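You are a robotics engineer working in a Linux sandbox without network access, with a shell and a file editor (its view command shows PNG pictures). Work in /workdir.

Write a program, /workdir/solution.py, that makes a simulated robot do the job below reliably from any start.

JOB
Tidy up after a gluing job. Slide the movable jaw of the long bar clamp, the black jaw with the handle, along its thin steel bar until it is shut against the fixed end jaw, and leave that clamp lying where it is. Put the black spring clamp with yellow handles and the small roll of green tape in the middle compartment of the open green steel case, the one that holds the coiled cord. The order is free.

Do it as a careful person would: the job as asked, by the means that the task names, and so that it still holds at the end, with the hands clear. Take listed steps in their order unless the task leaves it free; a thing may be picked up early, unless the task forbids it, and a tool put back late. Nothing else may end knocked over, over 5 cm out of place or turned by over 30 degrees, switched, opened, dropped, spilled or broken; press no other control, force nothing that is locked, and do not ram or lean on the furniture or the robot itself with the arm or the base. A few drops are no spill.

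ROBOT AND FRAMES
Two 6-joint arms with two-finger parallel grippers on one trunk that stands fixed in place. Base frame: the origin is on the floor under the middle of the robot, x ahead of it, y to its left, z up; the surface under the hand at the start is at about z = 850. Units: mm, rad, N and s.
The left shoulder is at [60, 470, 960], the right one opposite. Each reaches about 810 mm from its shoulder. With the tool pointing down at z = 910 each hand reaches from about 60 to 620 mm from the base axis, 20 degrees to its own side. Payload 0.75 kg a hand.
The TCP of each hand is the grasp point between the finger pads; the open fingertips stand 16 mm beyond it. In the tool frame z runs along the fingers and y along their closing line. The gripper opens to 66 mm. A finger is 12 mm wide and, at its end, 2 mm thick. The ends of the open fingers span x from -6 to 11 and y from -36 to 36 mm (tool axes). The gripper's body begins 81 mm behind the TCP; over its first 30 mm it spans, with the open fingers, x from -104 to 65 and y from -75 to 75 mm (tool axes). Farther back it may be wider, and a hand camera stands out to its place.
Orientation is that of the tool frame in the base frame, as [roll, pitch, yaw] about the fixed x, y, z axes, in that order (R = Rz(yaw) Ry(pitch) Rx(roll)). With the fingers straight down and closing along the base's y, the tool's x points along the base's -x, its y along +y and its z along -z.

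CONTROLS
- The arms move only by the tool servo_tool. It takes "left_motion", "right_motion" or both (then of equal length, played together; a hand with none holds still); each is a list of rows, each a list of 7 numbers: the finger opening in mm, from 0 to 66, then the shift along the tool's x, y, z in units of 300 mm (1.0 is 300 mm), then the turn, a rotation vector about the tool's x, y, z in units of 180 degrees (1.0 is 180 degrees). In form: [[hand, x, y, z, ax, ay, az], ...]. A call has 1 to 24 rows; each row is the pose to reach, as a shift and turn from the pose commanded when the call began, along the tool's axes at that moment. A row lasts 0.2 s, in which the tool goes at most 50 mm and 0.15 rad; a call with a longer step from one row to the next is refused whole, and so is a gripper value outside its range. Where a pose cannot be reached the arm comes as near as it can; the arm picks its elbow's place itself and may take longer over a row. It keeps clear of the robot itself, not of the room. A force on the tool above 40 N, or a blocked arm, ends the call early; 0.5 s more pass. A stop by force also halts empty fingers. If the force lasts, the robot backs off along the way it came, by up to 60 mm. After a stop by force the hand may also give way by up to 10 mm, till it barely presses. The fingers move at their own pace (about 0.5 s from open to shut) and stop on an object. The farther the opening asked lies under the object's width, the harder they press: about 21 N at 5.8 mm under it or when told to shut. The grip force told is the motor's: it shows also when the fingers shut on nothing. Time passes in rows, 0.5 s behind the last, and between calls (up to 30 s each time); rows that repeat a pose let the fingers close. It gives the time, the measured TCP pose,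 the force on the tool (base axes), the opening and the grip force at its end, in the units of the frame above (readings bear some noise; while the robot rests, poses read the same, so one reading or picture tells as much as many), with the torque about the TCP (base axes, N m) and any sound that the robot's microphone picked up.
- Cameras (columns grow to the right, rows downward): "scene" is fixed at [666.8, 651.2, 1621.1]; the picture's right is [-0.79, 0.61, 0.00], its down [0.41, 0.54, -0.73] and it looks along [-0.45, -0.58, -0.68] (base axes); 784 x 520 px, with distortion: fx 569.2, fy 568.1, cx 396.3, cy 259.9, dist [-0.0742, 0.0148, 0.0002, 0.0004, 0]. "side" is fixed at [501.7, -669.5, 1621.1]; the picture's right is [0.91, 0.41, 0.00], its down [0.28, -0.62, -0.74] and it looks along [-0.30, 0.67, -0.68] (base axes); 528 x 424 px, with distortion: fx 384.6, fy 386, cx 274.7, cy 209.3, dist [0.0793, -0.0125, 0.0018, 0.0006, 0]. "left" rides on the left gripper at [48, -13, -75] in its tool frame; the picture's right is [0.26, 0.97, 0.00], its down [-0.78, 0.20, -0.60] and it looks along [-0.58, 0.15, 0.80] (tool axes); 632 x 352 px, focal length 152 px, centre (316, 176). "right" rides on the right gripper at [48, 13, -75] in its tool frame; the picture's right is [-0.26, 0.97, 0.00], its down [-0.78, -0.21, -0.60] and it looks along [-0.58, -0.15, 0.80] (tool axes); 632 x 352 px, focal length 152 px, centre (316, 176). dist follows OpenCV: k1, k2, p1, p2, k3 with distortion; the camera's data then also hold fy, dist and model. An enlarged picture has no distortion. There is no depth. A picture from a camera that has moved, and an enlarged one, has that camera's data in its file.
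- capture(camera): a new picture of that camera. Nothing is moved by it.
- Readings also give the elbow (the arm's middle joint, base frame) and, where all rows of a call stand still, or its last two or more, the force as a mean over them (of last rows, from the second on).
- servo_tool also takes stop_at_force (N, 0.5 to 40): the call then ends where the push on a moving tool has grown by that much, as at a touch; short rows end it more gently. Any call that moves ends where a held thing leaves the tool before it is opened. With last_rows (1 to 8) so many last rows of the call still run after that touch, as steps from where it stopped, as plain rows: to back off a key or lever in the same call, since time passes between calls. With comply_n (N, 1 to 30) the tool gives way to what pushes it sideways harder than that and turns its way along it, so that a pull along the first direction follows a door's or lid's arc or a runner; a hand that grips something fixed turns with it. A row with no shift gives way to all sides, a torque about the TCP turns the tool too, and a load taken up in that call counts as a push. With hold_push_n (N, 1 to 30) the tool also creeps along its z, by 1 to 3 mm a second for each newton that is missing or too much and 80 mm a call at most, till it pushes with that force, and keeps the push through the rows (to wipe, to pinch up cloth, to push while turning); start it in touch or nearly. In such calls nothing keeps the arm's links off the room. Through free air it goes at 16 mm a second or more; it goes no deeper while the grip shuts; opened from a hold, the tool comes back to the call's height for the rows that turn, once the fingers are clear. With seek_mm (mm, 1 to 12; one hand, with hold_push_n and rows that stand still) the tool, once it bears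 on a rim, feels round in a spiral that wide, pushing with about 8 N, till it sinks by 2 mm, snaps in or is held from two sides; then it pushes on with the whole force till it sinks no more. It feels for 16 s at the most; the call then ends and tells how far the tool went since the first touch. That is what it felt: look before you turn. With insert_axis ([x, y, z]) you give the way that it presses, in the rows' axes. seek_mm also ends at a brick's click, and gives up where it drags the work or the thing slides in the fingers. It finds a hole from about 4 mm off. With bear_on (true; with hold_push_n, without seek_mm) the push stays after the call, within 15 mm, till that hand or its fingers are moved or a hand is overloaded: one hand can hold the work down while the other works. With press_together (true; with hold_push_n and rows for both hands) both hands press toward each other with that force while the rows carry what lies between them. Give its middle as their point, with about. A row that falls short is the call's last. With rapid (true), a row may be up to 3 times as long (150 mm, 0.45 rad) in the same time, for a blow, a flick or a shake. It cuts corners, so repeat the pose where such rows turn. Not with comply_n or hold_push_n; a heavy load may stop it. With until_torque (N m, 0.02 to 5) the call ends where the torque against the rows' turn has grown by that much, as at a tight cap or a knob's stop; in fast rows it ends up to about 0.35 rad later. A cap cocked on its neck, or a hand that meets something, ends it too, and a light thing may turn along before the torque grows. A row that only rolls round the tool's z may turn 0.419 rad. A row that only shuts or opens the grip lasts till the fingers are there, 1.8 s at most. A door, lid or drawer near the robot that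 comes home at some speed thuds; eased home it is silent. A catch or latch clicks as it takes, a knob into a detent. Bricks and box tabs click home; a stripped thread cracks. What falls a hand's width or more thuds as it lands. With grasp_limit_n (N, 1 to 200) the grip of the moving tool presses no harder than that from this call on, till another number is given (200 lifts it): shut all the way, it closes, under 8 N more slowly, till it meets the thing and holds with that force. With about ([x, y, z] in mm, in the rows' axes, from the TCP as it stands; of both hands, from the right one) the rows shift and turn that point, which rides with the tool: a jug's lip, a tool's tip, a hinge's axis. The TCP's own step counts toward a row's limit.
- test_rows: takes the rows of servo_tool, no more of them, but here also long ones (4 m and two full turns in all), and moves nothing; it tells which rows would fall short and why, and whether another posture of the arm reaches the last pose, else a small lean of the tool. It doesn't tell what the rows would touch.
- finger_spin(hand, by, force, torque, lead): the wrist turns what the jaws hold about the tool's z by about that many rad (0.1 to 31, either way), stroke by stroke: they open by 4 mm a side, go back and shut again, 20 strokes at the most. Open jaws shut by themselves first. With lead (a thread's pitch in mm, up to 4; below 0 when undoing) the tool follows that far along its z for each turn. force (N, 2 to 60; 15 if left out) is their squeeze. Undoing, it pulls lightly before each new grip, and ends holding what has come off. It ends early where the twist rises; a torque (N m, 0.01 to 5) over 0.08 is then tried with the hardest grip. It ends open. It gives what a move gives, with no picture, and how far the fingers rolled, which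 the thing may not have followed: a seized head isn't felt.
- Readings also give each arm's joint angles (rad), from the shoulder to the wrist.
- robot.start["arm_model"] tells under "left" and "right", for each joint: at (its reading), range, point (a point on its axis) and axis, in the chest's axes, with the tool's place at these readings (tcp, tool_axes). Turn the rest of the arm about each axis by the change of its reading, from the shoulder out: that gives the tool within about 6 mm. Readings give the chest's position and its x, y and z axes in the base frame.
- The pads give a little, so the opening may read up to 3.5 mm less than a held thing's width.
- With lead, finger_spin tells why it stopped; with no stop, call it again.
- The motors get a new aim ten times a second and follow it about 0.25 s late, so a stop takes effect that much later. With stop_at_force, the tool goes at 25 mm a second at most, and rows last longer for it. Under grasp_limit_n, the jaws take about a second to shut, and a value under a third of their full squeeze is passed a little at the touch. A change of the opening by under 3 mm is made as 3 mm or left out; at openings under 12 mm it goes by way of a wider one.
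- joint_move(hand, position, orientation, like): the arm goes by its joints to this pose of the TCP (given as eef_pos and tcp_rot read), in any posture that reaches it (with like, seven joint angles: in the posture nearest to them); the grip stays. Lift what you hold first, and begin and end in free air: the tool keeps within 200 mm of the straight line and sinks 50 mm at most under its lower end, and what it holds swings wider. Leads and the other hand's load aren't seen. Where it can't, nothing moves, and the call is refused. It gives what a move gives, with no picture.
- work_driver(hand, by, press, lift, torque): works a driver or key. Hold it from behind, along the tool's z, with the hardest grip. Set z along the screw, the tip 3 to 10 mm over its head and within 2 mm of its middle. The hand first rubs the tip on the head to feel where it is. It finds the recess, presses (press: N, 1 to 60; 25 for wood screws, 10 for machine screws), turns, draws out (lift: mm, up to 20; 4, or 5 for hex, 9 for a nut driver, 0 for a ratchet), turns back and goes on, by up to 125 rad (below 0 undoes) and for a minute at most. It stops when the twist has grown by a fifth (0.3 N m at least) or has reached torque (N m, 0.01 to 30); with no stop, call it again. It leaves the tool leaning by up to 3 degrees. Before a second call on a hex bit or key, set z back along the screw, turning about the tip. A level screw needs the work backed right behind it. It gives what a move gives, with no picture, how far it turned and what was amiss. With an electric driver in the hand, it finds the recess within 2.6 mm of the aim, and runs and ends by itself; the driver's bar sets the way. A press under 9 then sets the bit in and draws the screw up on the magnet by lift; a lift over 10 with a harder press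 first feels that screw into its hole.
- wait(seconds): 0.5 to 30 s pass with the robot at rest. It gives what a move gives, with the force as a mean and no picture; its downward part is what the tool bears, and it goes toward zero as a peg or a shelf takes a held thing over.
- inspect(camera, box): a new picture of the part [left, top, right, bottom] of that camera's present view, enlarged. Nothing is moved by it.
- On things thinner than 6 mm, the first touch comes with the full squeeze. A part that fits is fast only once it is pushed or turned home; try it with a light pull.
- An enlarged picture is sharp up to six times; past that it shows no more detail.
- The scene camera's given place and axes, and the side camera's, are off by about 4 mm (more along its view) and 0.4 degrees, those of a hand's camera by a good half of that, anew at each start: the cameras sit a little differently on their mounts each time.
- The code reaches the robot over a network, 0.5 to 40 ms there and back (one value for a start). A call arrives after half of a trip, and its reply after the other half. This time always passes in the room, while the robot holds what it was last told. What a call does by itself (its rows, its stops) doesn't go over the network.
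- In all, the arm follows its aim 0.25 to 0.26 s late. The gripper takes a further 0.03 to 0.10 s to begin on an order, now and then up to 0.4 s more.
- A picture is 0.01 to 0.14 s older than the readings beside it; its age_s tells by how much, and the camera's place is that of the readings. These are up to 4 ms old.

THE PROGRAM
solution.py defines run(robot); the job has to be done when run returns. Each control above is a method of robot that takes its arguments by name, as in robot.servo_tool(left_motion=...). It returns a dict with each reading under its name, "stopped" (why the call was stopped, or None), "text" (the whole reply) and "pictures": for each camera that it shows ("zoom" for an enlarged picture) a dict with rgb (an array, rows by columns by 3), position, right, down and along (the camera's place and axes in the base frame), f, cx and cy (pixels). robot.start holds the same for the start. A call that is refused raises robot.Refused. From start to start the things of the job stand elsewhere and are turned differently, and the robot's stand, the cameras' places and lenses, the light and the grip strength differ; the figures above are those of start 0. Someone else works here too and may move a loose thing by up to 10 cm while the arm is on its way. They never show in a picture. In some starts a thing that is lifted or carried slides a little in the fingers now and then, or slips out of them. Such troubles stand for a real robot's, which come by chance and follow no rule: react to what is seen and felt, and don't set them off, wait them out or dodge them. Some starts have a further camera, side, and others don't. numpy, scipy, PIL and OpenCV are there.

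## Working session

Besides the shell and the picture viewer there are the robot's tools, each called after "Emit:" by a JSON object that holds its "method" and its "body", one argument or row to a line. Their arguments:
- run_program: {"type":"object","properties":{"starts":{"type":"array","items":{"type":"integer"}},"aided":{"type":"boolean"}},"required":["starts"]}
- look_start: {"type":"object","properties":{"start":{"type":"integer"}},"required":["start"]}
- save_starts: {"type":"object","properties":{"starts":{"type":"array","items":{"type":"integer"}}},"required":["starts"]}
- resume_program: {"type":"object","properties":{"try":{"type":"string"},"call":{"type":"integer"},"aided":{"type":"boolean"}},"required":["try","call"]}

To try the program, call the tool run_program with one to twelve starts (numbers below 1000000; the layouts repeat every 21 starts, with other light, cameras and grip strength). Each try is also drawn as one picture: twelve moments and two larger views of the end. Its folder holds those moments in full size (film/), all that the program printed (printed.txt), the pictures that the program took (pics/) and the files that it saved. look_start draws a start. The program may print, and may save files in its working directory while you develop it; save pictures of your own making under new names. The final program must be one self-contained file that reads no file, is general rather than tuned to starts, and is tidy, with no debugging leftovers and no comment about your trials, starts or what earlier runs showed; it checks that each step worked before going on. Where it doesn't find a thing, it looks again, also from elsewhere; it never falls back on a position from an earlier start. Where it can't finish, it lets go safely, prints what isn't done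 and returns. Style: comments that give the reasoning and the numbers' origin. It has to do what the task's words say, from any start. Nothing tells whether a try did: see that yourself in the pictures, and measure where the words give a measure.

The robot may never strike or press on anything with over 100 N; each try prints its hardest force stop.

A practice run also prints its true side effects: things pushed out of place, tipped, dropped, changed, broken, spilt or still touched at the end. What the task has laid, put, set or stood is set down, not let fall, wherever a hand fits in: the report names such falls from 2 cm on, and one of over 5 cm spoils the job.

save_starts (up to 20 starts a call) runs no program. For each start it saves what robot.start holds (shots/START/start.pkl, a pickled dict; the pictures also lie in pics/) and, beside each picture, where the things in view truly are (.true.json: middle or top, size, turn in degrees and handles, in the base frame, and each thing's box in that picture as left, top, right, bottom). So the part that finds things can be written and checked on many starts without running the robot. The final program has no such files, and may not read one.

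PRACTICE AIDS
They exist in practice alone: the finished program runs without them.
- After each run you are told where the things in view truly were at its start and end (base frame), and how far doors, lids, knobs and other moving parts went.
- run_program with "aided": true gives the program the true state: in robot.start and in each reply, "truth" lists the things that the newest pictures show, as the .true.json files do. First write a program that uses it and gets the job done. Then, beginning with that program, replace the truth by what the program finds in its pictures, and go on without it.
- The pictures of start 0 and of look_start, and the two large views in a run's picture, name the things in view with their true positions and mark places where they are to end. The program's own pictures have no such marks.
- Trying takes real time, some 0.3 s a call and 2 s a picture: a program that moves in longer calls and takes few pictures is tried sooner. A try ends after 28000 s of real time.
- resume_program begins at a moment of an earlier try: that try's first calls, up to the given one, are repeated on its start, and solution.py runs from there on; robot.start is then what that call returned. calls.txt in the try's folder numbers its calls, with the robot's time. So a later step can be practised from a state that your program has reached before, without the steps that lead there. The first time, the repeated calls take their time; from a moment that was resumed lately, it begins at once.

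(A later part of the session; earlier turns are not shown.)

```bash
cd /workdir && cat src/e_job.py
```

```text
# --------------------------------------------------------------------------------------- job

class Bench:
    """What is known of the bench and the things on it, and how the hands get about and look."""

    def __init__(self, robot):
        self.robot = robot
        readings = dict(robot.start)        # every reply tells of both arms
        self.arms = [Arm(robot, side, readings) for side in ("left", "right")]
        self.map = BenchMap()
        self.overview = None        # the latest view of the scene camera
        self.case = self.clamp = None
        self.places = {}            # of the loose things on the bench, as far as they are known
        self.failed = []            # hand poses at which a grip came to nothing

    def other(self, arm):
        return next(other for other in self.arms if other is not arm)

    def nearest(self, point):
        return min(self.arms, key=lambda arm: length(arm.shoulder - point))

    def blocks(self, but=None):
        blocks = case_blocks(self.case) if self.case else []
        if self.clamp and but != "bar clamp":
            blocks += clamp_blocks(self.clamp)
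        for thing in (TAPE, SPRING):
            if thing.name in self.places and thing.name != but:
                blocks += blocks_of(self.places[thing.name], [points for points, _ in thing.parts])
        return blocks

    def travel(self, arm, goal, load=None):
        """Up, across and down to the goal, no higher than the hand and its load need.  The 22 mm of
        room are for the arm's sag; beside the lid there may be only less."""
        points = hand_points(round(max(arm.opening, arm.width)))
        if load is not None:
            points = np.vstack([points, load])
        start, blocks = arm.pose, self.blocks() + [ODDMENTS]
        heights = np.arange(min(start.position[2], goal.position[2]), BENCH + 300, 15)
        for room, height in itertools.product((22, 8), heights):
            corners = [arm.leant_out(end.moved(max(height - end.position[2], 0) * UP)) for end in (start, goal)]
            way = [corners[0]] + arm.line(*corners, 25)
            if all(clearance(pose.to_base(points), blocks) > room for pose in way):
                break
        else:
            raise Trouble("there is no free way for the hand")
        pace = 40 if load is None else 25
        for corner, end in zip(corners, (start, goal)):
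            if corner.position[2] > end.position[2] + 3:
                arm.reach(corner, 5, pace)
        arm.reach(goal, 3, pace)

    def withdraw(self, *arms):
        """Takes hands back over the robot's own stand, out of the way and out of the view."""
        for arm in arms or self.arms:
            rest = Pose(np.array([130.0, 230.0 * arm.sign, BENCH + 250]), pointing(0.0))
            if length(rest.position - arm.pose.position) > 30:
                self.travel(arm, rest)

    def screened(self, picture):
        screens = [solid for arm in self.arms for solid in arm.solids()]
        return View(picture).hide(screens + (case_screens(self.case) if self.case else []))

    def fixed_views(self):
        self.withdraw()
        self.overview = self.screened(self.robot.capture(camera="scene")["pictures"]["scene"])
        self.map.add(self.overview)
        yield self.overview
        if "side" in self.robot.start["pictures"]:
            view = self.screened(self.robot.capture(camera="side")["pictures"]["side"])
            self.map.align(view, 0.012, 6)          # the errors of two fixed cameras together
            yield view

    def enlarge(self, point):
        """Sharpens the map some 200 mm around a point, for a hand that comes close."""
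        size = np.array(self.overview.free.shape[::-1])
        pixels_per_mm = self.overview.focal[0] / length(point - self.overview.position)
        half = size * min(230 * pixels_per_mm / size[0], 0.5)
        middle = np.clip(self.overview.project(point), half, size - half)
        window = [int(edge) for edge in np.r_[middle - half, middle + half]]
        self.map.add(self.screened(self.robot.inspect(camera="scene", box=window)["pictures"]["zoom"]))

    def overlook(self, arm, point, distance):
        """A hand's view down on a point, which then lies in the part that its fingers leave free."""
        in_sight = np.array([26.0, 0.0, distance])
        axes = pointing(arm.bearing(point))
        arm.opening = WIDE
        self.travel(arm, arm.leant_out(Pose(point - axes @ in_sight, axes), in_sight))
        return arm.look(self.map).hide(self.other(arm).solids())

    def views(self):
        """Ever more views of the bench: from the fixed cameras, then from the hands."""
        yield from self.fixed_views()
        for bearing, radius, arm in itertools.product((0.9, 0.2), (600, 300, 450, 750), self.arms):
            point = arm.shoulder + radius * heading(-arm.sign * bearing)
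            point[2] = BENCH
            try:
                self.withdraw(self.other(arm))
                view = self.overlook(arm, point, 250)
            except Trouble:
                continue
            yield view.hide(case_screens(self.case) if self.case else [])

    def search(self, finder, name):
        for view in self.views():
            sighting = finder(view)
            if sighting:
                return sighting.place
        raise Trouble(f"the {name} is nowhere to be seen")

    def survey(self):
        """Finds the case, and notes whatever else is in plain view, to keep clear of it."""
        self.case = self.search(find_case, "case")
        for view in self.fixed_views():
            sighting = self.clamp is None and find_clamp(view)
            if sighting:
                self.clamp = sighting.place
            for thing in (TAPE, SPRING):
                sighting = thing.name not in self.places and find_loose(view, thing)
                if sighting:
                    self.places[thing.name] = sighting.place
        for place in self.places.values():
            self.enlarge(place.origin)

    def clutter(self, points):
        """From 0 to 1, how much of the bench under these points wasn't seen to be bare."""
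        ground = np.c_[points[:, :2], np.full(len(points), BENCH + 10)]
        return float(1 - sample(self.overview.colour("bare"), self.overview.project(ground[None])).mean()) / 2

    def take(self, arm, grip, place):
        """From just above, lowers the fingers round a thing and shuts them on it."""
        goal = grip.at(place)
        if arm.lower(goal) < 7:
            arm.grip(0)
            if abs(arm.width - grip.width) < 6:     # the pads give by 3.5 mm; a slanting hold is wider
                return
        self.failed.append(goal)
        self.release(arm, grip.opening)
        raise Trouble("the fingers didn't get hold as they should")

    def release(self, arm, opening):
        """Opens, and draws the fingers out the way they came."""
        arm.grip(opening)
        arm.reach(arm.pose.drawn_out(HOVER + 10), 4, 15)

    def let_go(self):
        """Opens any shut hand.  What it holds is first lowered till it is borne."""
        for arm in self.arms:
            if arm.opening == 0:
                with contextlib.suppress(Trouble):
                    if arm.holds:
                        arm.lower(arm.pose.moved((BENCH + 22 - arm.pose.position[2]) * UP))
                    self.release(arm, arm.width + 18)

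    @contextlib.contextmanager
    def attempt(self, verdict="Setback"):
        """A trouble ends the enclosed steps only: it is told, and the hands let go."""
        try:
            yield
        except Trouble as trouble:
            print(f"{verdict}: {trouble}.")
            self.let_go()


class Stowing:
    """Puts the tape and the spring clamp in the middle compartment, with the arm nearer to it."""

    def __init__(self, bench):
        self.bench = bench
        self.arm = bench.nearest(bench.case.origin)
        self.outside = [TAPE, SPRING]       # till they are seen in the compartment

    def berths(self, thing):
        """The thing's places in the compartment, each with its cost."""
        case = self.bench.case
        return [(0.0, Place(*case.to_base([berth.x, berth.y, 0])[:2], case.yaw + berth.yaw, z=BENCH + berth.z))
                for berth in thing.berths]

    def landings(self, thing):
        """Places from which the stowing hand can take the thing upright, each with its cost: the bare,
        roomy and near ones are cheap.  They lie between things on the bench, and so on the bench."""
        bench, body = self.bench, body_of(thing)
        start, case = bench.places[thing.name], box(-CASE_X, CASE_X, -CASE_Y, CASE_Y, 0, CASE_TOP)
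        blocks = bench.blocks(but=thing.name) + blocks_of(bench.case, [case])
        standing = [start.to_base(body), bench.case.to_base(case)]
        if bench.clamp:
            standing.append(bench.clamp.to_base([[0, 0, 0], [0, BAR_END, 0]]))
        sides = ConvexHull(np.vstack(standing)[:, :2]).equations
        upright = [grip for grip in thing.grips if length(grip.pose.lean) < 0.01][:2]
        landings = []
        for x, y, _ in flat_grid(around(self.arm.shoulder, 560), BENCH, 20).reshape(-1, 3):
            for swing in np.radians(np.arange(-180, 180, 20)):
                place = Place(x, y, start.yaw + swing)
                points = place.to_base(body)
                room = (points[:, :2] @ sides[:, :2].T + sides[:, 2]).max() < -5 and clearance(points, blocks)
                if room > 15:
                    cost = min(awkwardness(self.arm, grip, place, blocks) for grip in upright)
                    cost += length(place.origin - start.origin) / 1000 + 0.05 * abs(swing) + 8 / room
                    landings.append((cost + bench.clutter(points), place))
        return [landing for landing in landings if landing[0] < np.inf]

    def pick_cost(self, arm, grip, place, blocks):
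        """Dearer are risky grips, fingertips on unknown things, and grips that failed before."""
        cost = awkwardness(arm, grip, place, blocks) + grip.risk
        if cost < np.inf:
            pose, span = grip.at(place), grip.opening / 2 + 8
            cost += 0.3 * self.bench.clutter(pose.to_base(box(-8, 12, -span, span, 15, 15)))
            cost += 0.3 * sum(length(pose.position - old.position) < 15
                              and length(rotvec(pose.axes @ old.axes.T)) < 0.4 for old in self.bench.failed)
        return cost

    def plan(self, thing):
        """An arm, a grip and a goal: the compartment, which takes a firm grip within 12 degrees of
        upright, or else a landing on the way to it."""
        place, blocks = self.bench.places[thing.name], self.bench.blocks(but=thing.name)
        steep = [grip for grip in thing.grips if length(grip.pose.lean) < 0.21 and not grip.risk]

        def cost(choice):
            floor, arm, grip, goal = choice
            return floor + awkwardness(arm, grip, goal, blocks)

        for arms, grips, goals_for in (([self.arm], steep, self.berths),
                                       (self.bench.arms, thing.grips, self.landings)):
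            picks = [(self.pick_cost(arm, grip, place, blocks), arm, grip) for arm in arms for grip in grips]
            picks = sorted((pick for pick in picks if pick[0] < np.inf), key=lambda pick: pick[0])[:40]
            choices = [(first + second, arm, grip, goal)
                       for second, goal in goals_for(thing) for first, arm, grip in picks]
            choice = cheapest(choices, cost, lambda choice: choice[0] + length(choice[2].pose.lean))
            if choice:
                return choice[1:]
        raise Trouble(f"no hand can get at the {thing.name}")

    def pick(self, arm, thing, grip):
        """Closes in on the thing by sight and takes hold of it.  Returns where it lay."""
        bench = self.bench
        place = planned = bench.places[thing.name]
        arm.opening = grip.opening
        bench.travel(arm, arm.leant_out(grip.at(place, HOVER).moved(45 * UP)))
        for _ in range(5):
            view = arm.look(bench.map)
            sighting = (follow_loose(view, thing, place)
                        or find_loose(view, thing, around(place.origin, 200), place.z))
            if sighting is None:
                bench.failed.append(grip.at(place))
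                del bench.places[thing.name]
                raise Trouble(f"the {thing.name} isn't where it was")
            place = bench.places[thing.name] = sighting.place
            if length(place.origin - planned.origin) > 25 or abs(wrap(place.yaw - planned.yaw)) > 0.2:
                raise Trouble(f"the {thing.name} lies elsewhere now")
            if length((grip.at(place, HOVER).position - arm.pose.position) * [1, 1, 0.3]) < 3:
                break
            arm.reach(grip.at(place, HOVER))
        bench.take(arm, grip, place)
        return bench.places.pop(thing.name)

    def put(self, arm, thing, grip, goal):
        """Carries the held thing to the goal, sets it down and lets go.

        The case is entered up to 22 mm nearer the compartment's middle, clear of the walls.  At a
        height of 56 mm, between the plug's top and the dividers', the thing moves over its berth.
        """
        bench, body = self.bench, body_of(thing)
        into_case = goal.z > BENCH
        low = goal._replace(z=BENCH + (56 if into_case else 30))
        entry, high = low, low._replace(z=BENCH + 55)
        if into_case:
            inward = bench.case.to_base(BAY_MIDDLE) - goal.to_base((body.min(0) + body.max(0)) / 2)
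            x, y = goal.origin[:2] + inward[:2] * min(22 / length(inward[:2]), 1)
            entry = low._replace(x=x, y=y)
            high = entry._replace(z=BENCH + CASE_TOP + 25)
        bench.travel(arm, arm.leant_out(grip.at(high)), (body - grip.pose.position) @ grip.pose.axes)
        view = arm.look(None if into_case else bench.map)
        expected = grip.place(arm.pose)
        sighting = follow_loose(view, thing, expected)
        if sighting:                # it may have slid in the fingers
            grip = grip.taken(sighting.place, grip.at(expected))
        if arm.lower(grip.at(entry)) > 15:
            raise Trouble(f"the {thing.name} met something on its way down")
        if into_case:
            arm.move(grip.at(low), 8)
        short = arm.lower(grip.at(goal))
        if not arm.holds:
            raise Trouble(f"the {thing.name} slipped out of the fingers")
        if short > 35:              # it may hang tilted, or rest on the cord's loops, but not on a divider
            raise Trouble(f"the {thing.name} met something on its way down")
        if not into_case:
            bench.places[thing.name] = goal
        bench.release(arm, grip.opening)

    def shift(self, thing, arm, grip, goal):
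        """Picks and puts.  What can't be put down at the goal goes back to where it came from."""
        self.bench.withdraw(self.bench.other(arm))
        start = self.pick(arm, thing, grip)
        grip = grip.taken(start, arm.pose)
        try:
            self.put(arm, thing, grip, goal)
        except Trouble:
            if arm.holds:
                self.put(arm, thing, grip, start)
            raise

    def missing(self):
        """Looks into the compartment and returns the things that aren't in it.  Of those that are,
        the bright colour shows over 500 square mm at least: a quarter of the tape's face, and half
        of what is yellow on the clamp."""
        bench, step = self.bench, 2.0
        bench.withdraw(bench.other(self.arm))
        view = bench.overlook(self.arm, bench.case.to_base(BAY_MIDDLE - [25, 0, 0]), 190)
        pixels = view.project(bench.case.to_base(flat_grid(BAY, BAY_MIDDLE[2], step)))
        return [thing for thing in (TAPE, SPRING)
                if (sample(view.colour(thing.colours[0]), pixels) > 0.5).sum() * step ** 2 < 500]

    def stow(self, thing):
        """Shifts a thing till it is seen in the compartment.  Seven tries allow for fetching it
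        nearer, and for its being moved or slipping a few times."""
        bench = self.bench
        for _ in range(7):
            if thing not in self.outside:
                return
            if thing.name not in bench.places:
                bench.places[thing.name] = bench.search(lambda view: find_loose(view, thing), thing.name)
                bench.enlarge(bench.places[thing.name].origin)
            steps = self.plan(thing)
            with bench.attempt():
                self.shift(thing, *steps)
            if thing.name not in bench.places:
                self.outside = self.missing()

    def run(self):
        """The tape goes first, which clears the bench for the clamp.  The second round is for a
        thing that couldn't be seen or got at while the other lay in its way."""
        for thing in (TAPE, SPRING) * 2:
            with self.bench.attempt():
                self.stow(thing)
        if self.outside:
            names = " and ".join(f"the {thing.name}" for thing in self.outside)
            raise Trouble(f"{names} didn't get into the case")


class Shutting:
    """Shuts the bar clamp: one hand holds the bar's free end, the other pushes the jaw."""

    SHUT = 4            # a gap as small as this can't be told from none in a hand's picture
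    RUN_UP = 22         # from the jaw's back to the TCP of the shut fingers, which are 18 mm thick there

    def __init__(self, bench):
        self.bench = bench

    def measure(self):
        """Looks down on the jaws with the hand that is nearer to them, and returns that hand."""
        bench = self.bench
        guess, bench.clamp = bench.clamp or bench.search(find_clamp, "bar clamp"), None
        jaws = guess.to_base([-30, guess.gap / 2 + 20, JAW_TOP])
        arm = bench.nearest(jaws)
        if not bench.other(arm).holds:
            bench.withdraw(bench.other(arm))
        view = bench.overlook(arm, jaws, 140)
        sighting = follow_clamp(view, guess) or find_clamp(view)
        if sighting is None:
            raise Trouble("the bar clamp isn't where it was")
        bench.clamp = sighting.place
        return arm

    def choose(self, arm, grips, blocks):
        grip = cheapest(grips, lambda grip: awkwardness(arm, grip, self.bench.clamp, blocks),
                        lambda grip: length(grip.pose.lean))
        if grip is None:
            raise Trouble(f"the {arm.side} hand can't get at the bar clamp")
        return grip

    def push_grip(self, pusher):
        """Shut fingers behind the jaw, close to the bar so that it doesn't jam, across from the handle."""
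        spot = -34, self.bench.clamp.gap + JAW_BACK + self.RUN_UP
        grips = grips_at(spot, np.pi / 2, 0, 0, np.arange(-0.6, 0.61, 0.1), [0])
        return self.choose(pusher, grips, self.bench.blocks(but="bar clamp"))

    def settle_over(self, arm, grip):
        """Brings a hand over its place on the bar clamp, by the bench's grain."""
        bench = self.bench
        arm.opening = grip.opening
        bench.travel(arm, arm.leant_out(grip.at(bench.clamp, HOVER).moved(25 * UP)))
        arm.look(bench.map)
        arm.reach(grip.at(bench.clamp, HOVER))

    def hold(self, holder):
        bench = self.bench
        pushing = self.push_grip(bench.other(holder)).at(bench.clamp)
        blocks = bench.blocks(but="bar clamp") + hand_blocks(pushing, 0) + hand_blocks(pushing.moved(60 * UP), 0)
        grips = [grip for back in (30, 60, 90) for grip in
                 grips_at((0, BAR_END - back), 0.0, 50, BAR_WIDTH, np.arange(-0.8, 0.81, 0.1), [0])]
        grip = self.choose(holder, grips, blocks)
        self.settle_over(holder, grip)
        bench.take(holder, grip, bench.clamp)

    def push(self, pusher, holder):
        """Pushes the jaw to 8 mm short of home, then on in small steps till the holding arm, which
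        is soft, begins to go along: then the jaw has met the fixed one."""
        clamp, grip = self.bench.clamp, self.push_grip(pusher)
        self.settle_over(pusher, grip)
        start = grip.at(clamp).moved(4 * UP)        # the fingertips mustn't scrape the bench
        if pusher.lower(start) > 7:
            raise Trouble("the pushing fingers met something on their way down")
        way = -heading(clamp.yaw + np.pi / 2)
        home = clamp.gap + self.RUN_UP - 9
        held_at = holder.pose.position
        for stroke in np.linspace(0, home - 8, int(home / 45) + 2)[1:]:
            pusher.move(start.moved(stroke * way), 8, stop_at_force=20)
        home += (holder.pose.position - held_at) @ way
        held_at = holder.pose.position
        for stroke in np.arange(home - 3, home + 15, 4):
            stopped = pusher.move(start.moved(stroke * way), 8, stop_at_force=20)
            if stopped or (holder.pose.position - held_at) @ way > 2.5:
                break
        pusher.reach(pusher.pose.moved(-12 * way), 6, 10)
        pusher.reach(pusher.pose.moved(50 * UP), 6)

    def run(self):
        bench = self.bench
        if bench.clamp:
            for along in (80, BAR_END - 60):
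                bench.enlarge(bench.clamp.to_base([40, along, 0]))
        for pushes_left in range(4, -1, -1):
            with bench.attempt():
                pusher = self.measure()
                if bench.clamp.gap < self.SHUT:
                    return
                if pushes_left:
                    holder = bench.other(pusher)
                    self.hold(holder)
                    self.measure()          # taking hold may have shifted it
                    self.push(pusher, holder)
                    bench.release(holder, holder.width + 18)
        raise Trouble("the bar clamp wasn't seen to be shut")


def run(robot):
    bench = Bench(robot)
    with bench.attempt("Not done"):
        bench.survey()
        Stowing(bench).run()
    with bench.attempt("Not done"):
        Shutting(bench).run()
    with bench.attempt("Hands not drawn back"):
        bench.withdraw()
```

```bash
cd /workdir && cat src/a_head.py src/c_hand.py src/z_debug.py
```

```text
"""Tidy up after a gluing job: stow the tape and the spring clamp, shut the bar clamp.

Seeing.  The scene camera's picture, laid flat on the bench, is the map in which everything is
measured.  A hand lies up to 6 degrees and some millimetres off its readings, so each picture from
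a hand is matched to the mottled bench top in that map, which tells where the hand truly is.
Things are found by fitting their solid shapes to the colours in a picture.

Doing.  The left hand takes the tape by its wall and the spring clamp across its pivot and sets
them down in the case.  What lies too far out for an upright hand is first fetched nearer.  The
bar clamp slides on the bench more easily than its jaw does on the bar, so the left hand holds the
bar while the right hand pushes the jaw shut.

Units are mm, rad and N, in the base frame unless said otherwise.
"""
import contextlib
import functools
import itertools
from collections import namedtuple

import cv2
import numpy as np
from scipy.optimize import least_squares
from scipy.spatial import ConvexHull
from scipy.spatial.transform import Rotation

BENCH = 850.0                            # height of the bench top
WORKSPACE = (150, 860, -760, 760)        # x and y limits of what the two arms can reach on it
UP = np.array([0.0, 0.0, 1.0])


class Trouble(Exception):
    """A step could not be carried out."""


# ---------------------------------------------------------------------------------- geometry

def turn(rotvec):
    return Rotation.from_rotvec(rotvec).as_matrix()


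def rotvec(matrix):
    return Rotation.from_matrix(matrix).as_rotvec()


def spin(angle):
    c, s = np.cos(angle), np.sin(angle)
    return np.array([[c, -s, 0.0], [s, c, 0.0], [0.0, 0.0, 1.0]])


def wrap(angle):
    return (angle + np.pi) % (2 * np.pi) - np.pi


def heading(angle):
    return np.array([np.cos(angle), np.sin(angle), 0.0])


def length(vector):
    return float(np.linalg.norm(vector))


def box(x0, x1, y0, y1, z0, z1):
    return np.array(list(itertools.product((x0, x1), (y0, y1), (z0, z1))), float)


def disc(radius, *heights):
    angles = np.linspace(0, 2 * np.pi, 24, endpoint=False)
    return np.array([radius * heading(a) + z * UP for z in heights for a in angles])


def rod(start, end, width, z0, z1):
    """A lying rod of oval section between two points (x, y)."""
    along = np.subtract(end, start)
    across = heading(np.arctan2(along[1], along[0]) + np.pi / 2)
    angles = np.linspace(0, 2 * np.pi, 8, endpoint=False)
    return np.array([np.append(p, (z0 + z1) / 2) + width / 2 * np.cos(a) * across
                     + (z1 - z0) / 2 * np.sin(a) * UP for p in (start, end) for a in angles])


class Place(namedtuple("Place", "x y yaw gap z", defaults=(0.0, BENCH))):
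    """How a thing lies: its origin, its turn, the bar clamp's opening, and its underside's height."""

    @property
    def origin(self):
        return np.array([self.x, self.y, self.z])

    def to_base(self, points):
        return np.asarray(points, float) @ spin(self.yaw).T + self.origin

    def to_local(self, points):
        return (np.asarray(points, float) - self.origin) @ spin(self.yaw)



# ------------------------------------------------------------------------------------- hands

class Pose(namedtuple("Pose", "position axes")):
    """Of a hand: its TCP, and the tool's x, y and z as the columns of a matrix."""

    def to_base(self, points):
        return np.asarray(points, float) @ self.axes.T + self.position

    def moved(self, shift):
        return Pose(self.position + shift, self.axes)

    def drawn_out(self, height):
        """Raised by the steepest way that doesn't press a finger on what stands between the two."""
        way = UP - self.axes[2, 1] * self.axes[:, 1]
        return self.moved(height * way / way[2])

    @property
    def lean(self):
        """The rotation vector that swings the fingers from straight down to where they point."""
        axis = np.cross(-UP, self.axes[:, 2])
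        return axis / max(length(axis), 1e-9) * np.arctan2(length(axis), -self.axes[2, 2])

    @property
    def yaw(self):
        x, y, _ = turn(-self.lean) @ self.axes[:, 0]
        return np.arctan2(-y, -x)


def pointing(yaw, lean=(0, 0, 0)):
    """Tool axes with the fingers down and the camera looking along the yaw, then leant."""
    return turn(lean) @ spin(yaw) @ np.diag([-1.0, 1.0, -1.0])


# The gripper in tool axes, measured from enlarged pictures.  A finger's sections from the tip up are
# z, x from, x to, and y from and to beyond half the opening.  Behind come the rail, the motor, the
# camera and the wrist.
FINGER = [(18, -4, 9, 0, 3), (-36, -22, 24, 2, 20), (-45, -25, 27, 4, 34), (-60, -27, 22, 6, 38),
          (-81, -20, 20, 10, 42)]
PALM = [box(-20, 20, -75, 75, -100, -81), box(-104, -20, -22, 22, -130, -84),
        box(40, 65, -24, 24, -95, -70), box(-35, 35, -35, 35, -230, -100)]
PADS = (2.5, 0, 10)     # the middle of the part of the pads that grips
WIDE = 66               # the widest opening


def finger_solids(opening):
    solids = []
    for side in (-1, 1):
        sections = [box(x0, x1, side * (opening / 2 + y0), side * (opening / 2 + y1), z, z)[::2]
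                    for z, x0, x1, y0, y1 in FINGER]
        solids += [np.stack(pair, 1).reshape(8, 3) for pair in zip(sections, sections[1:])]
    return solids


@functools.lru_cache(maxsize=None)
def hand_points(opening):
    """Points all through the hand, 14 mm apart at most."""
    clouds = []
    for solid in finger_solids(opening) + PALM:
        cloud = solid.reshape(2, 2, 2, 3)
        for axis in range(3):
            near, far = np.take(cloud, 0, axis), np.take(cloud, 1, axis)
            count = int(np.linalg.norm(far - near, axis=-1).max() / 14) + 2
            cloud = np.linspace(near, far, count, axis=axis)
        clouds.append(cloud.reshape(-1, 3))
    return np.vstack(clouds)


def camera_offset(view, pose):
    """How far a hand's camera sits from its given place (up to 6 mm), in tool axes: the shift by
    which the edges of the wide open fingers fall on edges in its picture."""
    near_side = np.sign((view.position - pose.position) @ pose.axes[:, 1])
    edges = []
    for side in (-1, 1):
        tip, heel = (-2.7, 33.5, 17.4), (7.3, 33.7, 17.7)
        front = ((7.4, 34, 18.8), (22.3, 48, -37)) if side == near_side else (heel, (18.4, 36.7, -34.5))
        edges += [np.linspace(a, b, count) * [1, side, 1]
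                  for (a, b), count in (((tip, (-25.5, 39.6, -51.4)), 24), (front, 24), ((tip, heel), 10))]

    def sharpness(offsets):
        total = 0
        for edge in edges:
            pixels = view.project(pose.to_base(edge - offsets[:, None]))
            run = pixels[:, -1:] - pixels[:, :1]
            across = run[..., ::-1] * [-1, 1] / np.linalg.norm(run, axis=2, keepdims=True)
            total += view.contrast(pixels, across).sum(1)
        return total

    best = np.zeros(3)
    for span, count in ((7, 21), (1, 11)):
        offsets = best + np.array(list(itertools.product(np.linspace(-span, span, count), repeat=3)))
        best = offsets[sharpness(offsets).argmax()]
    return best


Fix = namedtuple("Fix", "spot twist offset")


class Arm:
    """One arm.  Its poses are true ones, in the map's frame, unless they are called read."""

    HAND = 200          # from the wrist's centre to the TCP, by the arm's model
    REACH = 575         # from the shoulder to the wrist: nearer to the full 606, friction reads as 40 N
    ROLL = 2.9          # of the wrist either way, short of its stop at 3.05
    TOUCH = 10.5        # N upward: the joints' friction alone shows as up to 9 N on the way down

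    def __init__(self, robot, side, readings):
        self.robot, self.side, self.readings = robot, side, readings
        self.sign = 1 if side == "left" else -1
        self.shoulder = np.array([60.0, 470.0 * self.sign, 960.0])
        self.opening = WIDE
        self.fixes = []         # how the hand lay off its readings, wherever that was measured
        self.mount = camera_offset(View(robot.start["pictures"][side]), self.read)

    @property
    def read(self):
        return Pose(np.array(self.readings[self.side + "_eef_pos"], float),
                    Rotation.from_euler("xyz", self.readings[self.side + "_tcp_rot"]).as_matrix())

    @property
    def pose(self):
        return self.corrected(self.read, 1)

    @property
    def width(self):
        return self.readings[self.side + "_grip_width"]

    @property
    def holds(self):
        return self.opening == 0 and self.width > 5

    def bearing(self, point):
        return np.arctan2(point[1] - self.shoulder[1], point[0] - self.shoulder[0])

    def corrected(self, pose, sign):
        """The true pose for a read one (sign 1), or the other way round (-1), mostly by the nearest
        fix.  The twist comes from the joints, so it is kept in axes that swing with the arm."""
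        if not self.fixes:
            return pose
        spots, twists, offsets = map(np.array, zip(*self.fixes))
        weights = (((spots - pose.position[:2]) ** 2).sum(1) + 20 ** 2) ** -2
        weights *= sign / weights.sum()
        twist = spin(self.bearing(pose.position)) @ (weights @ twists)
        return Pose(pose.position + weights @ offsets, turn(twist) @ pose.axes)

    def roll(self, pose):
        return wrap(pose.yaw - self.bearing(pose.position))

    def stretch(self, pose):
        return length(self.corrected(pose, -1).to_base([0, 0, -self.HAND]) - self.shoulder)

    def reaches(self, pose):
        """A lean takes some of the wrist's roll, about half its own angle."""
        return self.stretch(pose) <= self.REACH and abs(self.roll(pose)) + length(pose.lean) / 2 < self.ROLL

    def leant_out(self, pose, about=(0, 0, 0)):
        """The pose, swung outward about a point in tool axes till the wrist is within reach."""
        point = pose.to_base(about)
        for angle in np.arange(0, 1.0, 0.02):
            axes = turn(angle * heading(self.bearing(point) - np.pi / 2)) @ pose.axes
            leant = Pose(point - axes @ about, axes)
            if self.stretch(leant) <= self.REACH:
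                return leant
        raise Trouble(f"the {self.side} arm can't reach {np.round(point)}")

    def solids(self):
        """Hulls of the whole arm, whose links are some 90 mm thick, to mask it in other views."""
        pose, cube = self.pose, box(-45, 45, -45, 45, -45, 45)
        wrist = pose.to_base([0, 0, -self.HAND])
        joints = [self.shoulder - 100 * UP, self.readings[self.side + "_elbow"], wrist]
        links = [np.vstack([cube + a, cube + b]) for a, b in zip(joints, joints[1:])]
        return links + [pose.to_base(np.vstack(part)) for part in (PALM, finger_solids(self.width + 10))]

    def look(self, bench_map=None):
        """A view from this hand.  Where it shows enough of the mapped bench, it makes a new fix."""
        view = View(self.robot.capture(camera=self.side)["pictures"][self.side])
        read, pose = self.read, self.pose
        camera = (view.position - read.position) @ read.axes + self.mount
        view.shift(pose.axes @ read.axes.T, pose.to_base(camera) - view.position)
        view.hide([pose.to_base(solid) for solid in finger_solids(self.width)])
        # Without an earlier fix the hand may be 6 degrees off; from place to place it varies by 2.
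        # Patches bunched within 10 degrees can't tell a turn of the hand from a shift.
        doubts = (0.025, 4) if self.fixes else (0.08, 8)
        change = bench_map and bench_map.align(view, *doubts, least_spread=np.radians(10))
        if change:
            spot, axes = read.position[:2], change[0] @ pose.axes
            twist = rotvec(axes @ read.axes.T) @ spin(self.bearing(spot))
            self.fixes = [fix for fix in self.fixes if length(fix.spot - spot) > 100]
            self.fixes.append(Fix(spot, twist, view.position - axes @ camera - read.position))
        return view

    def line(self, start, goal, pace):
        """Poses on the straight way, pace mm apart at most.  The wrist rolls clear of its stop."""
        (roll0, lean0), (roll1, lean1) = [(self.roll(pose), pose.lean) for pose in (start, goal)]
        count = int(length(goal.position - start.position) / pace) + 1
        while True:
            poses = []
            for share in np.linspace(0, 1, count + 1):
                position = start.position + share * (goal.position - start.position)
                yaw = self.bearing(position) + roll0 + share * (roll1 - roll0)
                poses.append(Pose(position, pointing(yaw, lean0 + share * (lean1 - lean0))))
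            step = max(length(rotvec(a.axes.T @ b.axes)) for a, b in zip(poses, poses[1:]))
            if step < 0.13:         # a row may turn by 0.15
                return poses[1:]
            count = int(count * step / 0.12) + 1

    def send(self, rows, **options):
        try:
            reply = self.robot.servo_tool(**{self.side + "_motion": np.array(rows, float).tolist()}, **options)
        except self.robot.Refused as refusal:
            raise Trouble(f"a move was refused ({refusal})") from refusal
        self.readings.update(reply)
        return reply["stopped"]

    def grip(self, opening):
        self.opening = float(np.clip(opening, 0, WIDE))
        self.send([[self.opening, 0, 0, 0, 0, 0, 0]] * 2)

    def move(self, goal, pace, **options):
        """One straight move by what is still missing.  Returns why it was stopped, or None."""
        origin = self.read
        poses = self.line(origin, self.corrected(goal, -1), pace)
        for first in range(0, len(poses), 24):
            batch = poses[first:first + 24]
            stopped = self.send([[self.opening, *(pose.position - origin.position) @ origin.axes / 300,
                                  *rotvec(origin.axes.T @ pose.axes) / np.pi] for pose in batch], **options)
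            if stopped:
                return stopped
            origin = batch[-1]
        return None

    def is_at(self, goal, within):
        """Small steps up or down are lost in the joints' friction, so height counts for half."""
        pose = self.pose
        return (length((goal.position - pose.position) * [1, 1, 0.5]) < within
                and length(rotvec(goal.axes @ pose.axes.T)) < 0.05)

    def reach(self, goal, within=2.0, pace=35):
        """Moves through free air, and makes up for what the soft joints leave undone."""
        for _ in range(3):
            stopped = self.move(goal, pace)
            if stopped:
                reason = stopped.split(";")[0].split(": ")[-1]
                raise Trouble(f"the {self.side} hand was stopped, as {reason}")
            if self.is_at(goal, within):
                return
        if length(goal.position - self.pose.position) > 25:
            raise Trouble(f"the {self.side} hand fell short")

    def lower(self, goal):
        """Goes straight down to the goal or to a touch, and returns the way that is left.

        Sideways, friction reads as more than a touch, so only the upward force is heeded, after
        each step.  The arm gives by 1.4 mm a newton, so a step of 12 mm presses with 9 N at most.
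        """
        way = self.pose.position - goal.position
        for _ in range(int(way[2] / 12) + 5):       # friction swallows up to three steps
            drop = self.pose.position[2] - goal.position[2]
            if drop < 2.5 or self.move(goal.moved(way * max(drop - 12, 0) / max(way[2], 12)), 7):
                break
            if self.readings[self.side + "_contact_force"][2] > self.TOUCH:
                break
        return length(goal.position - self.pose.position)


# ======== development hooks (not part of the final program)
import time as _time, pickle as _pickle
np.set_printoptions(precision=1, suppress=True, linewidth=200)
_T = {}; _V = []; _LOG = open("log.txt", "w")
def _p(*a):
    _LOG.write(" ".join(str(x) for x in a) + "\n"); _LOG.flush()
_print = print
def print(*a):
    _print(*a); _p("PRINT", *a)
def _f(x):
    if isinstance(x, Sighting): return f"S({_f(x.place)} m={x.match:.2f} sh={x.share:.2f})"
    if isinstance(x, Place): return f"P({x.x:.1f},{x.y:.1f},{np.degrees(x.yaw):.1f}d,g{x.gap:.1f},z{x.z:.0f})"
    if isinstance(x, Pose): return f"[{x.position} yaw {np.degrees(x.yaw):.0f} lean {np.degrees(x.lean[:2])}]"
    if isinstance(x, Grip): return f"G({_f(x.pose)} o{x.opening} w{x.width})"
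    if isinstance(x, Arm): return x.side
    if isinstance(x, Loose): return x.name
    if isinstance(x, tuple): return " ".join(_f(y) for y in x)
    if isinstance(x, list) and x and isinstance(x[0], Loose): return str([t.name for t in x])
    if isinstance(x, (View, list)) or callable(x): return ""
    if isinstance(x, np.ndarray) and x.size > 6: return ""
    return str(x)
def _truth():
    out = []
    for n, a in (("insulating tape", "T"), ("spring clamp", "S"), ("bar clamp", "B"), ("bar clamp jaw", "J"), ("box charger plug", "P")):
        t = _T.get(n)
        if t: out.append(a + " " + ",".join(f"{v:.0f}" for v in t["centre"]) + "".join(f" {k[0]}{t[k]}" for k in ("yaw", "now", "tilt") if k in t))
    return " | ".join(out)
def _wrap(owner, name, truth=False):
    get = owner.__getitem__ if isinstance(owner, dict) else lambda n: getattr(owner, n)
    f = get(name)
    def g(*a, **k):
        t = _time.process_time()
        try: r = f(*a, **k)
        except Trouble as e:
            _p("  !", name, e); raise
        _p("  *", name, _f(tuple(x for x in a if not isinstance(x, (Bench, Stowing, Shutting)))), "->", _f(r), f"{_time.process_time()-t:.1f}s")
        if truth and _T: _p("    truth", _truth())
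        return r
    owner.__setitem__(name, g) if isinstance(owner, dict) else setattr(owner, name, g)
for _n in ("find_loose", "find_clamp", "find_case", "follow_loose", "follow_clamp"): _wrap(globals(), _n)
for _n in ("take", "release", "let_go"): _wrap(Bench, _n, True)
for _n in ("plan", "pick", "put", "missing"): _wrap(Stowing, _n, _n == "missing")
for _n in ("measure", "push", "choose"): _wrap(Shutting, _n, _n != "choose")
_move = Arm.move
def _mv(self, goal, pace, **k):
    a = self.pose.position; r = _move(self, goal, pace, **k); rd = self.readings
    other = "right" if self.side == "left" else "left"
    _p(f"mv {self.side[0]} t={rd['time_s']:.1f} by {goal.position-a} to {_f(goal)} err {self.pose.position-goal.position} {np.degrees(length(rotvec(goal.axes@self.pose.axes.T))):.1f}d",
       "F", np.array(rd[self.side+"_contact_force"]), "w", self.width, f"q7 {rd[self.side+'_joint angles'][6]:.2f} st {self.stretch(self.pose):.0f}", (r or "")[:90],
       "REACH" if "reach" in rd["text"] else "", ("oth %s" % np.array(rd[other+"_eef_pos"])) if k.get("stop_at_force", 0) > 15 else "",
       *[l for l in rd["text"].split("\n") if "sound" in l.lower() or "heard" in l.lower()])
    return r
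Arm.move = _mv
_grip = Arm.grip
def _gr(self, o):
    _grip(self, o); _p(f"grip {self.side[0]} {o:.1f} -> {self.width} {self.readings[self.side+'_grip_force']}", _f(self.pose))
Arm.grip = _gr
_look = Arm.look
def _lk(self, m=None):
    a = self.pose; f0 = self.fixes; v = _look(self, m); b = self.pose
    _p(f"look {self.side[0]} #{len(_V)} fix={self.fixes is not f0} d {b.position-a.position} {np.degrees(rotvec(b.axes@a.axes.T))} off {b.position-self.read.position} tw {np.degrees(rotvec(b.axes@self.read.axes.T))}")
    _V.append(dict(rgb=v.rgb, position=v.position.copy(), axes=v.axes.copy(), focal=v.focal, centre=v.centre, free=v.free > 0, pose=tuple(b), truth=dict(_T)))
    return v
Arm.look = _lk
class _Spy:
    def __init__(s, r):
        s._r = r; s.start = r.start; s.Refused = r.Refused
        for t in r.start.get("truth", []): _T[t["name"]] = t
    def __getattr__(s, n):
        def call(**k):
            o = getattr(s._r, n)(**k)
            for t in o.get("truth", []): _T[t["name"]] = t
            return o
        return call
_run = run
def run(robot):
    try: _run(_Spy(robot))
    finally:
        _p("END", _truth()); _pickle.dump(_V, open("views.pkl", "wb"))
```

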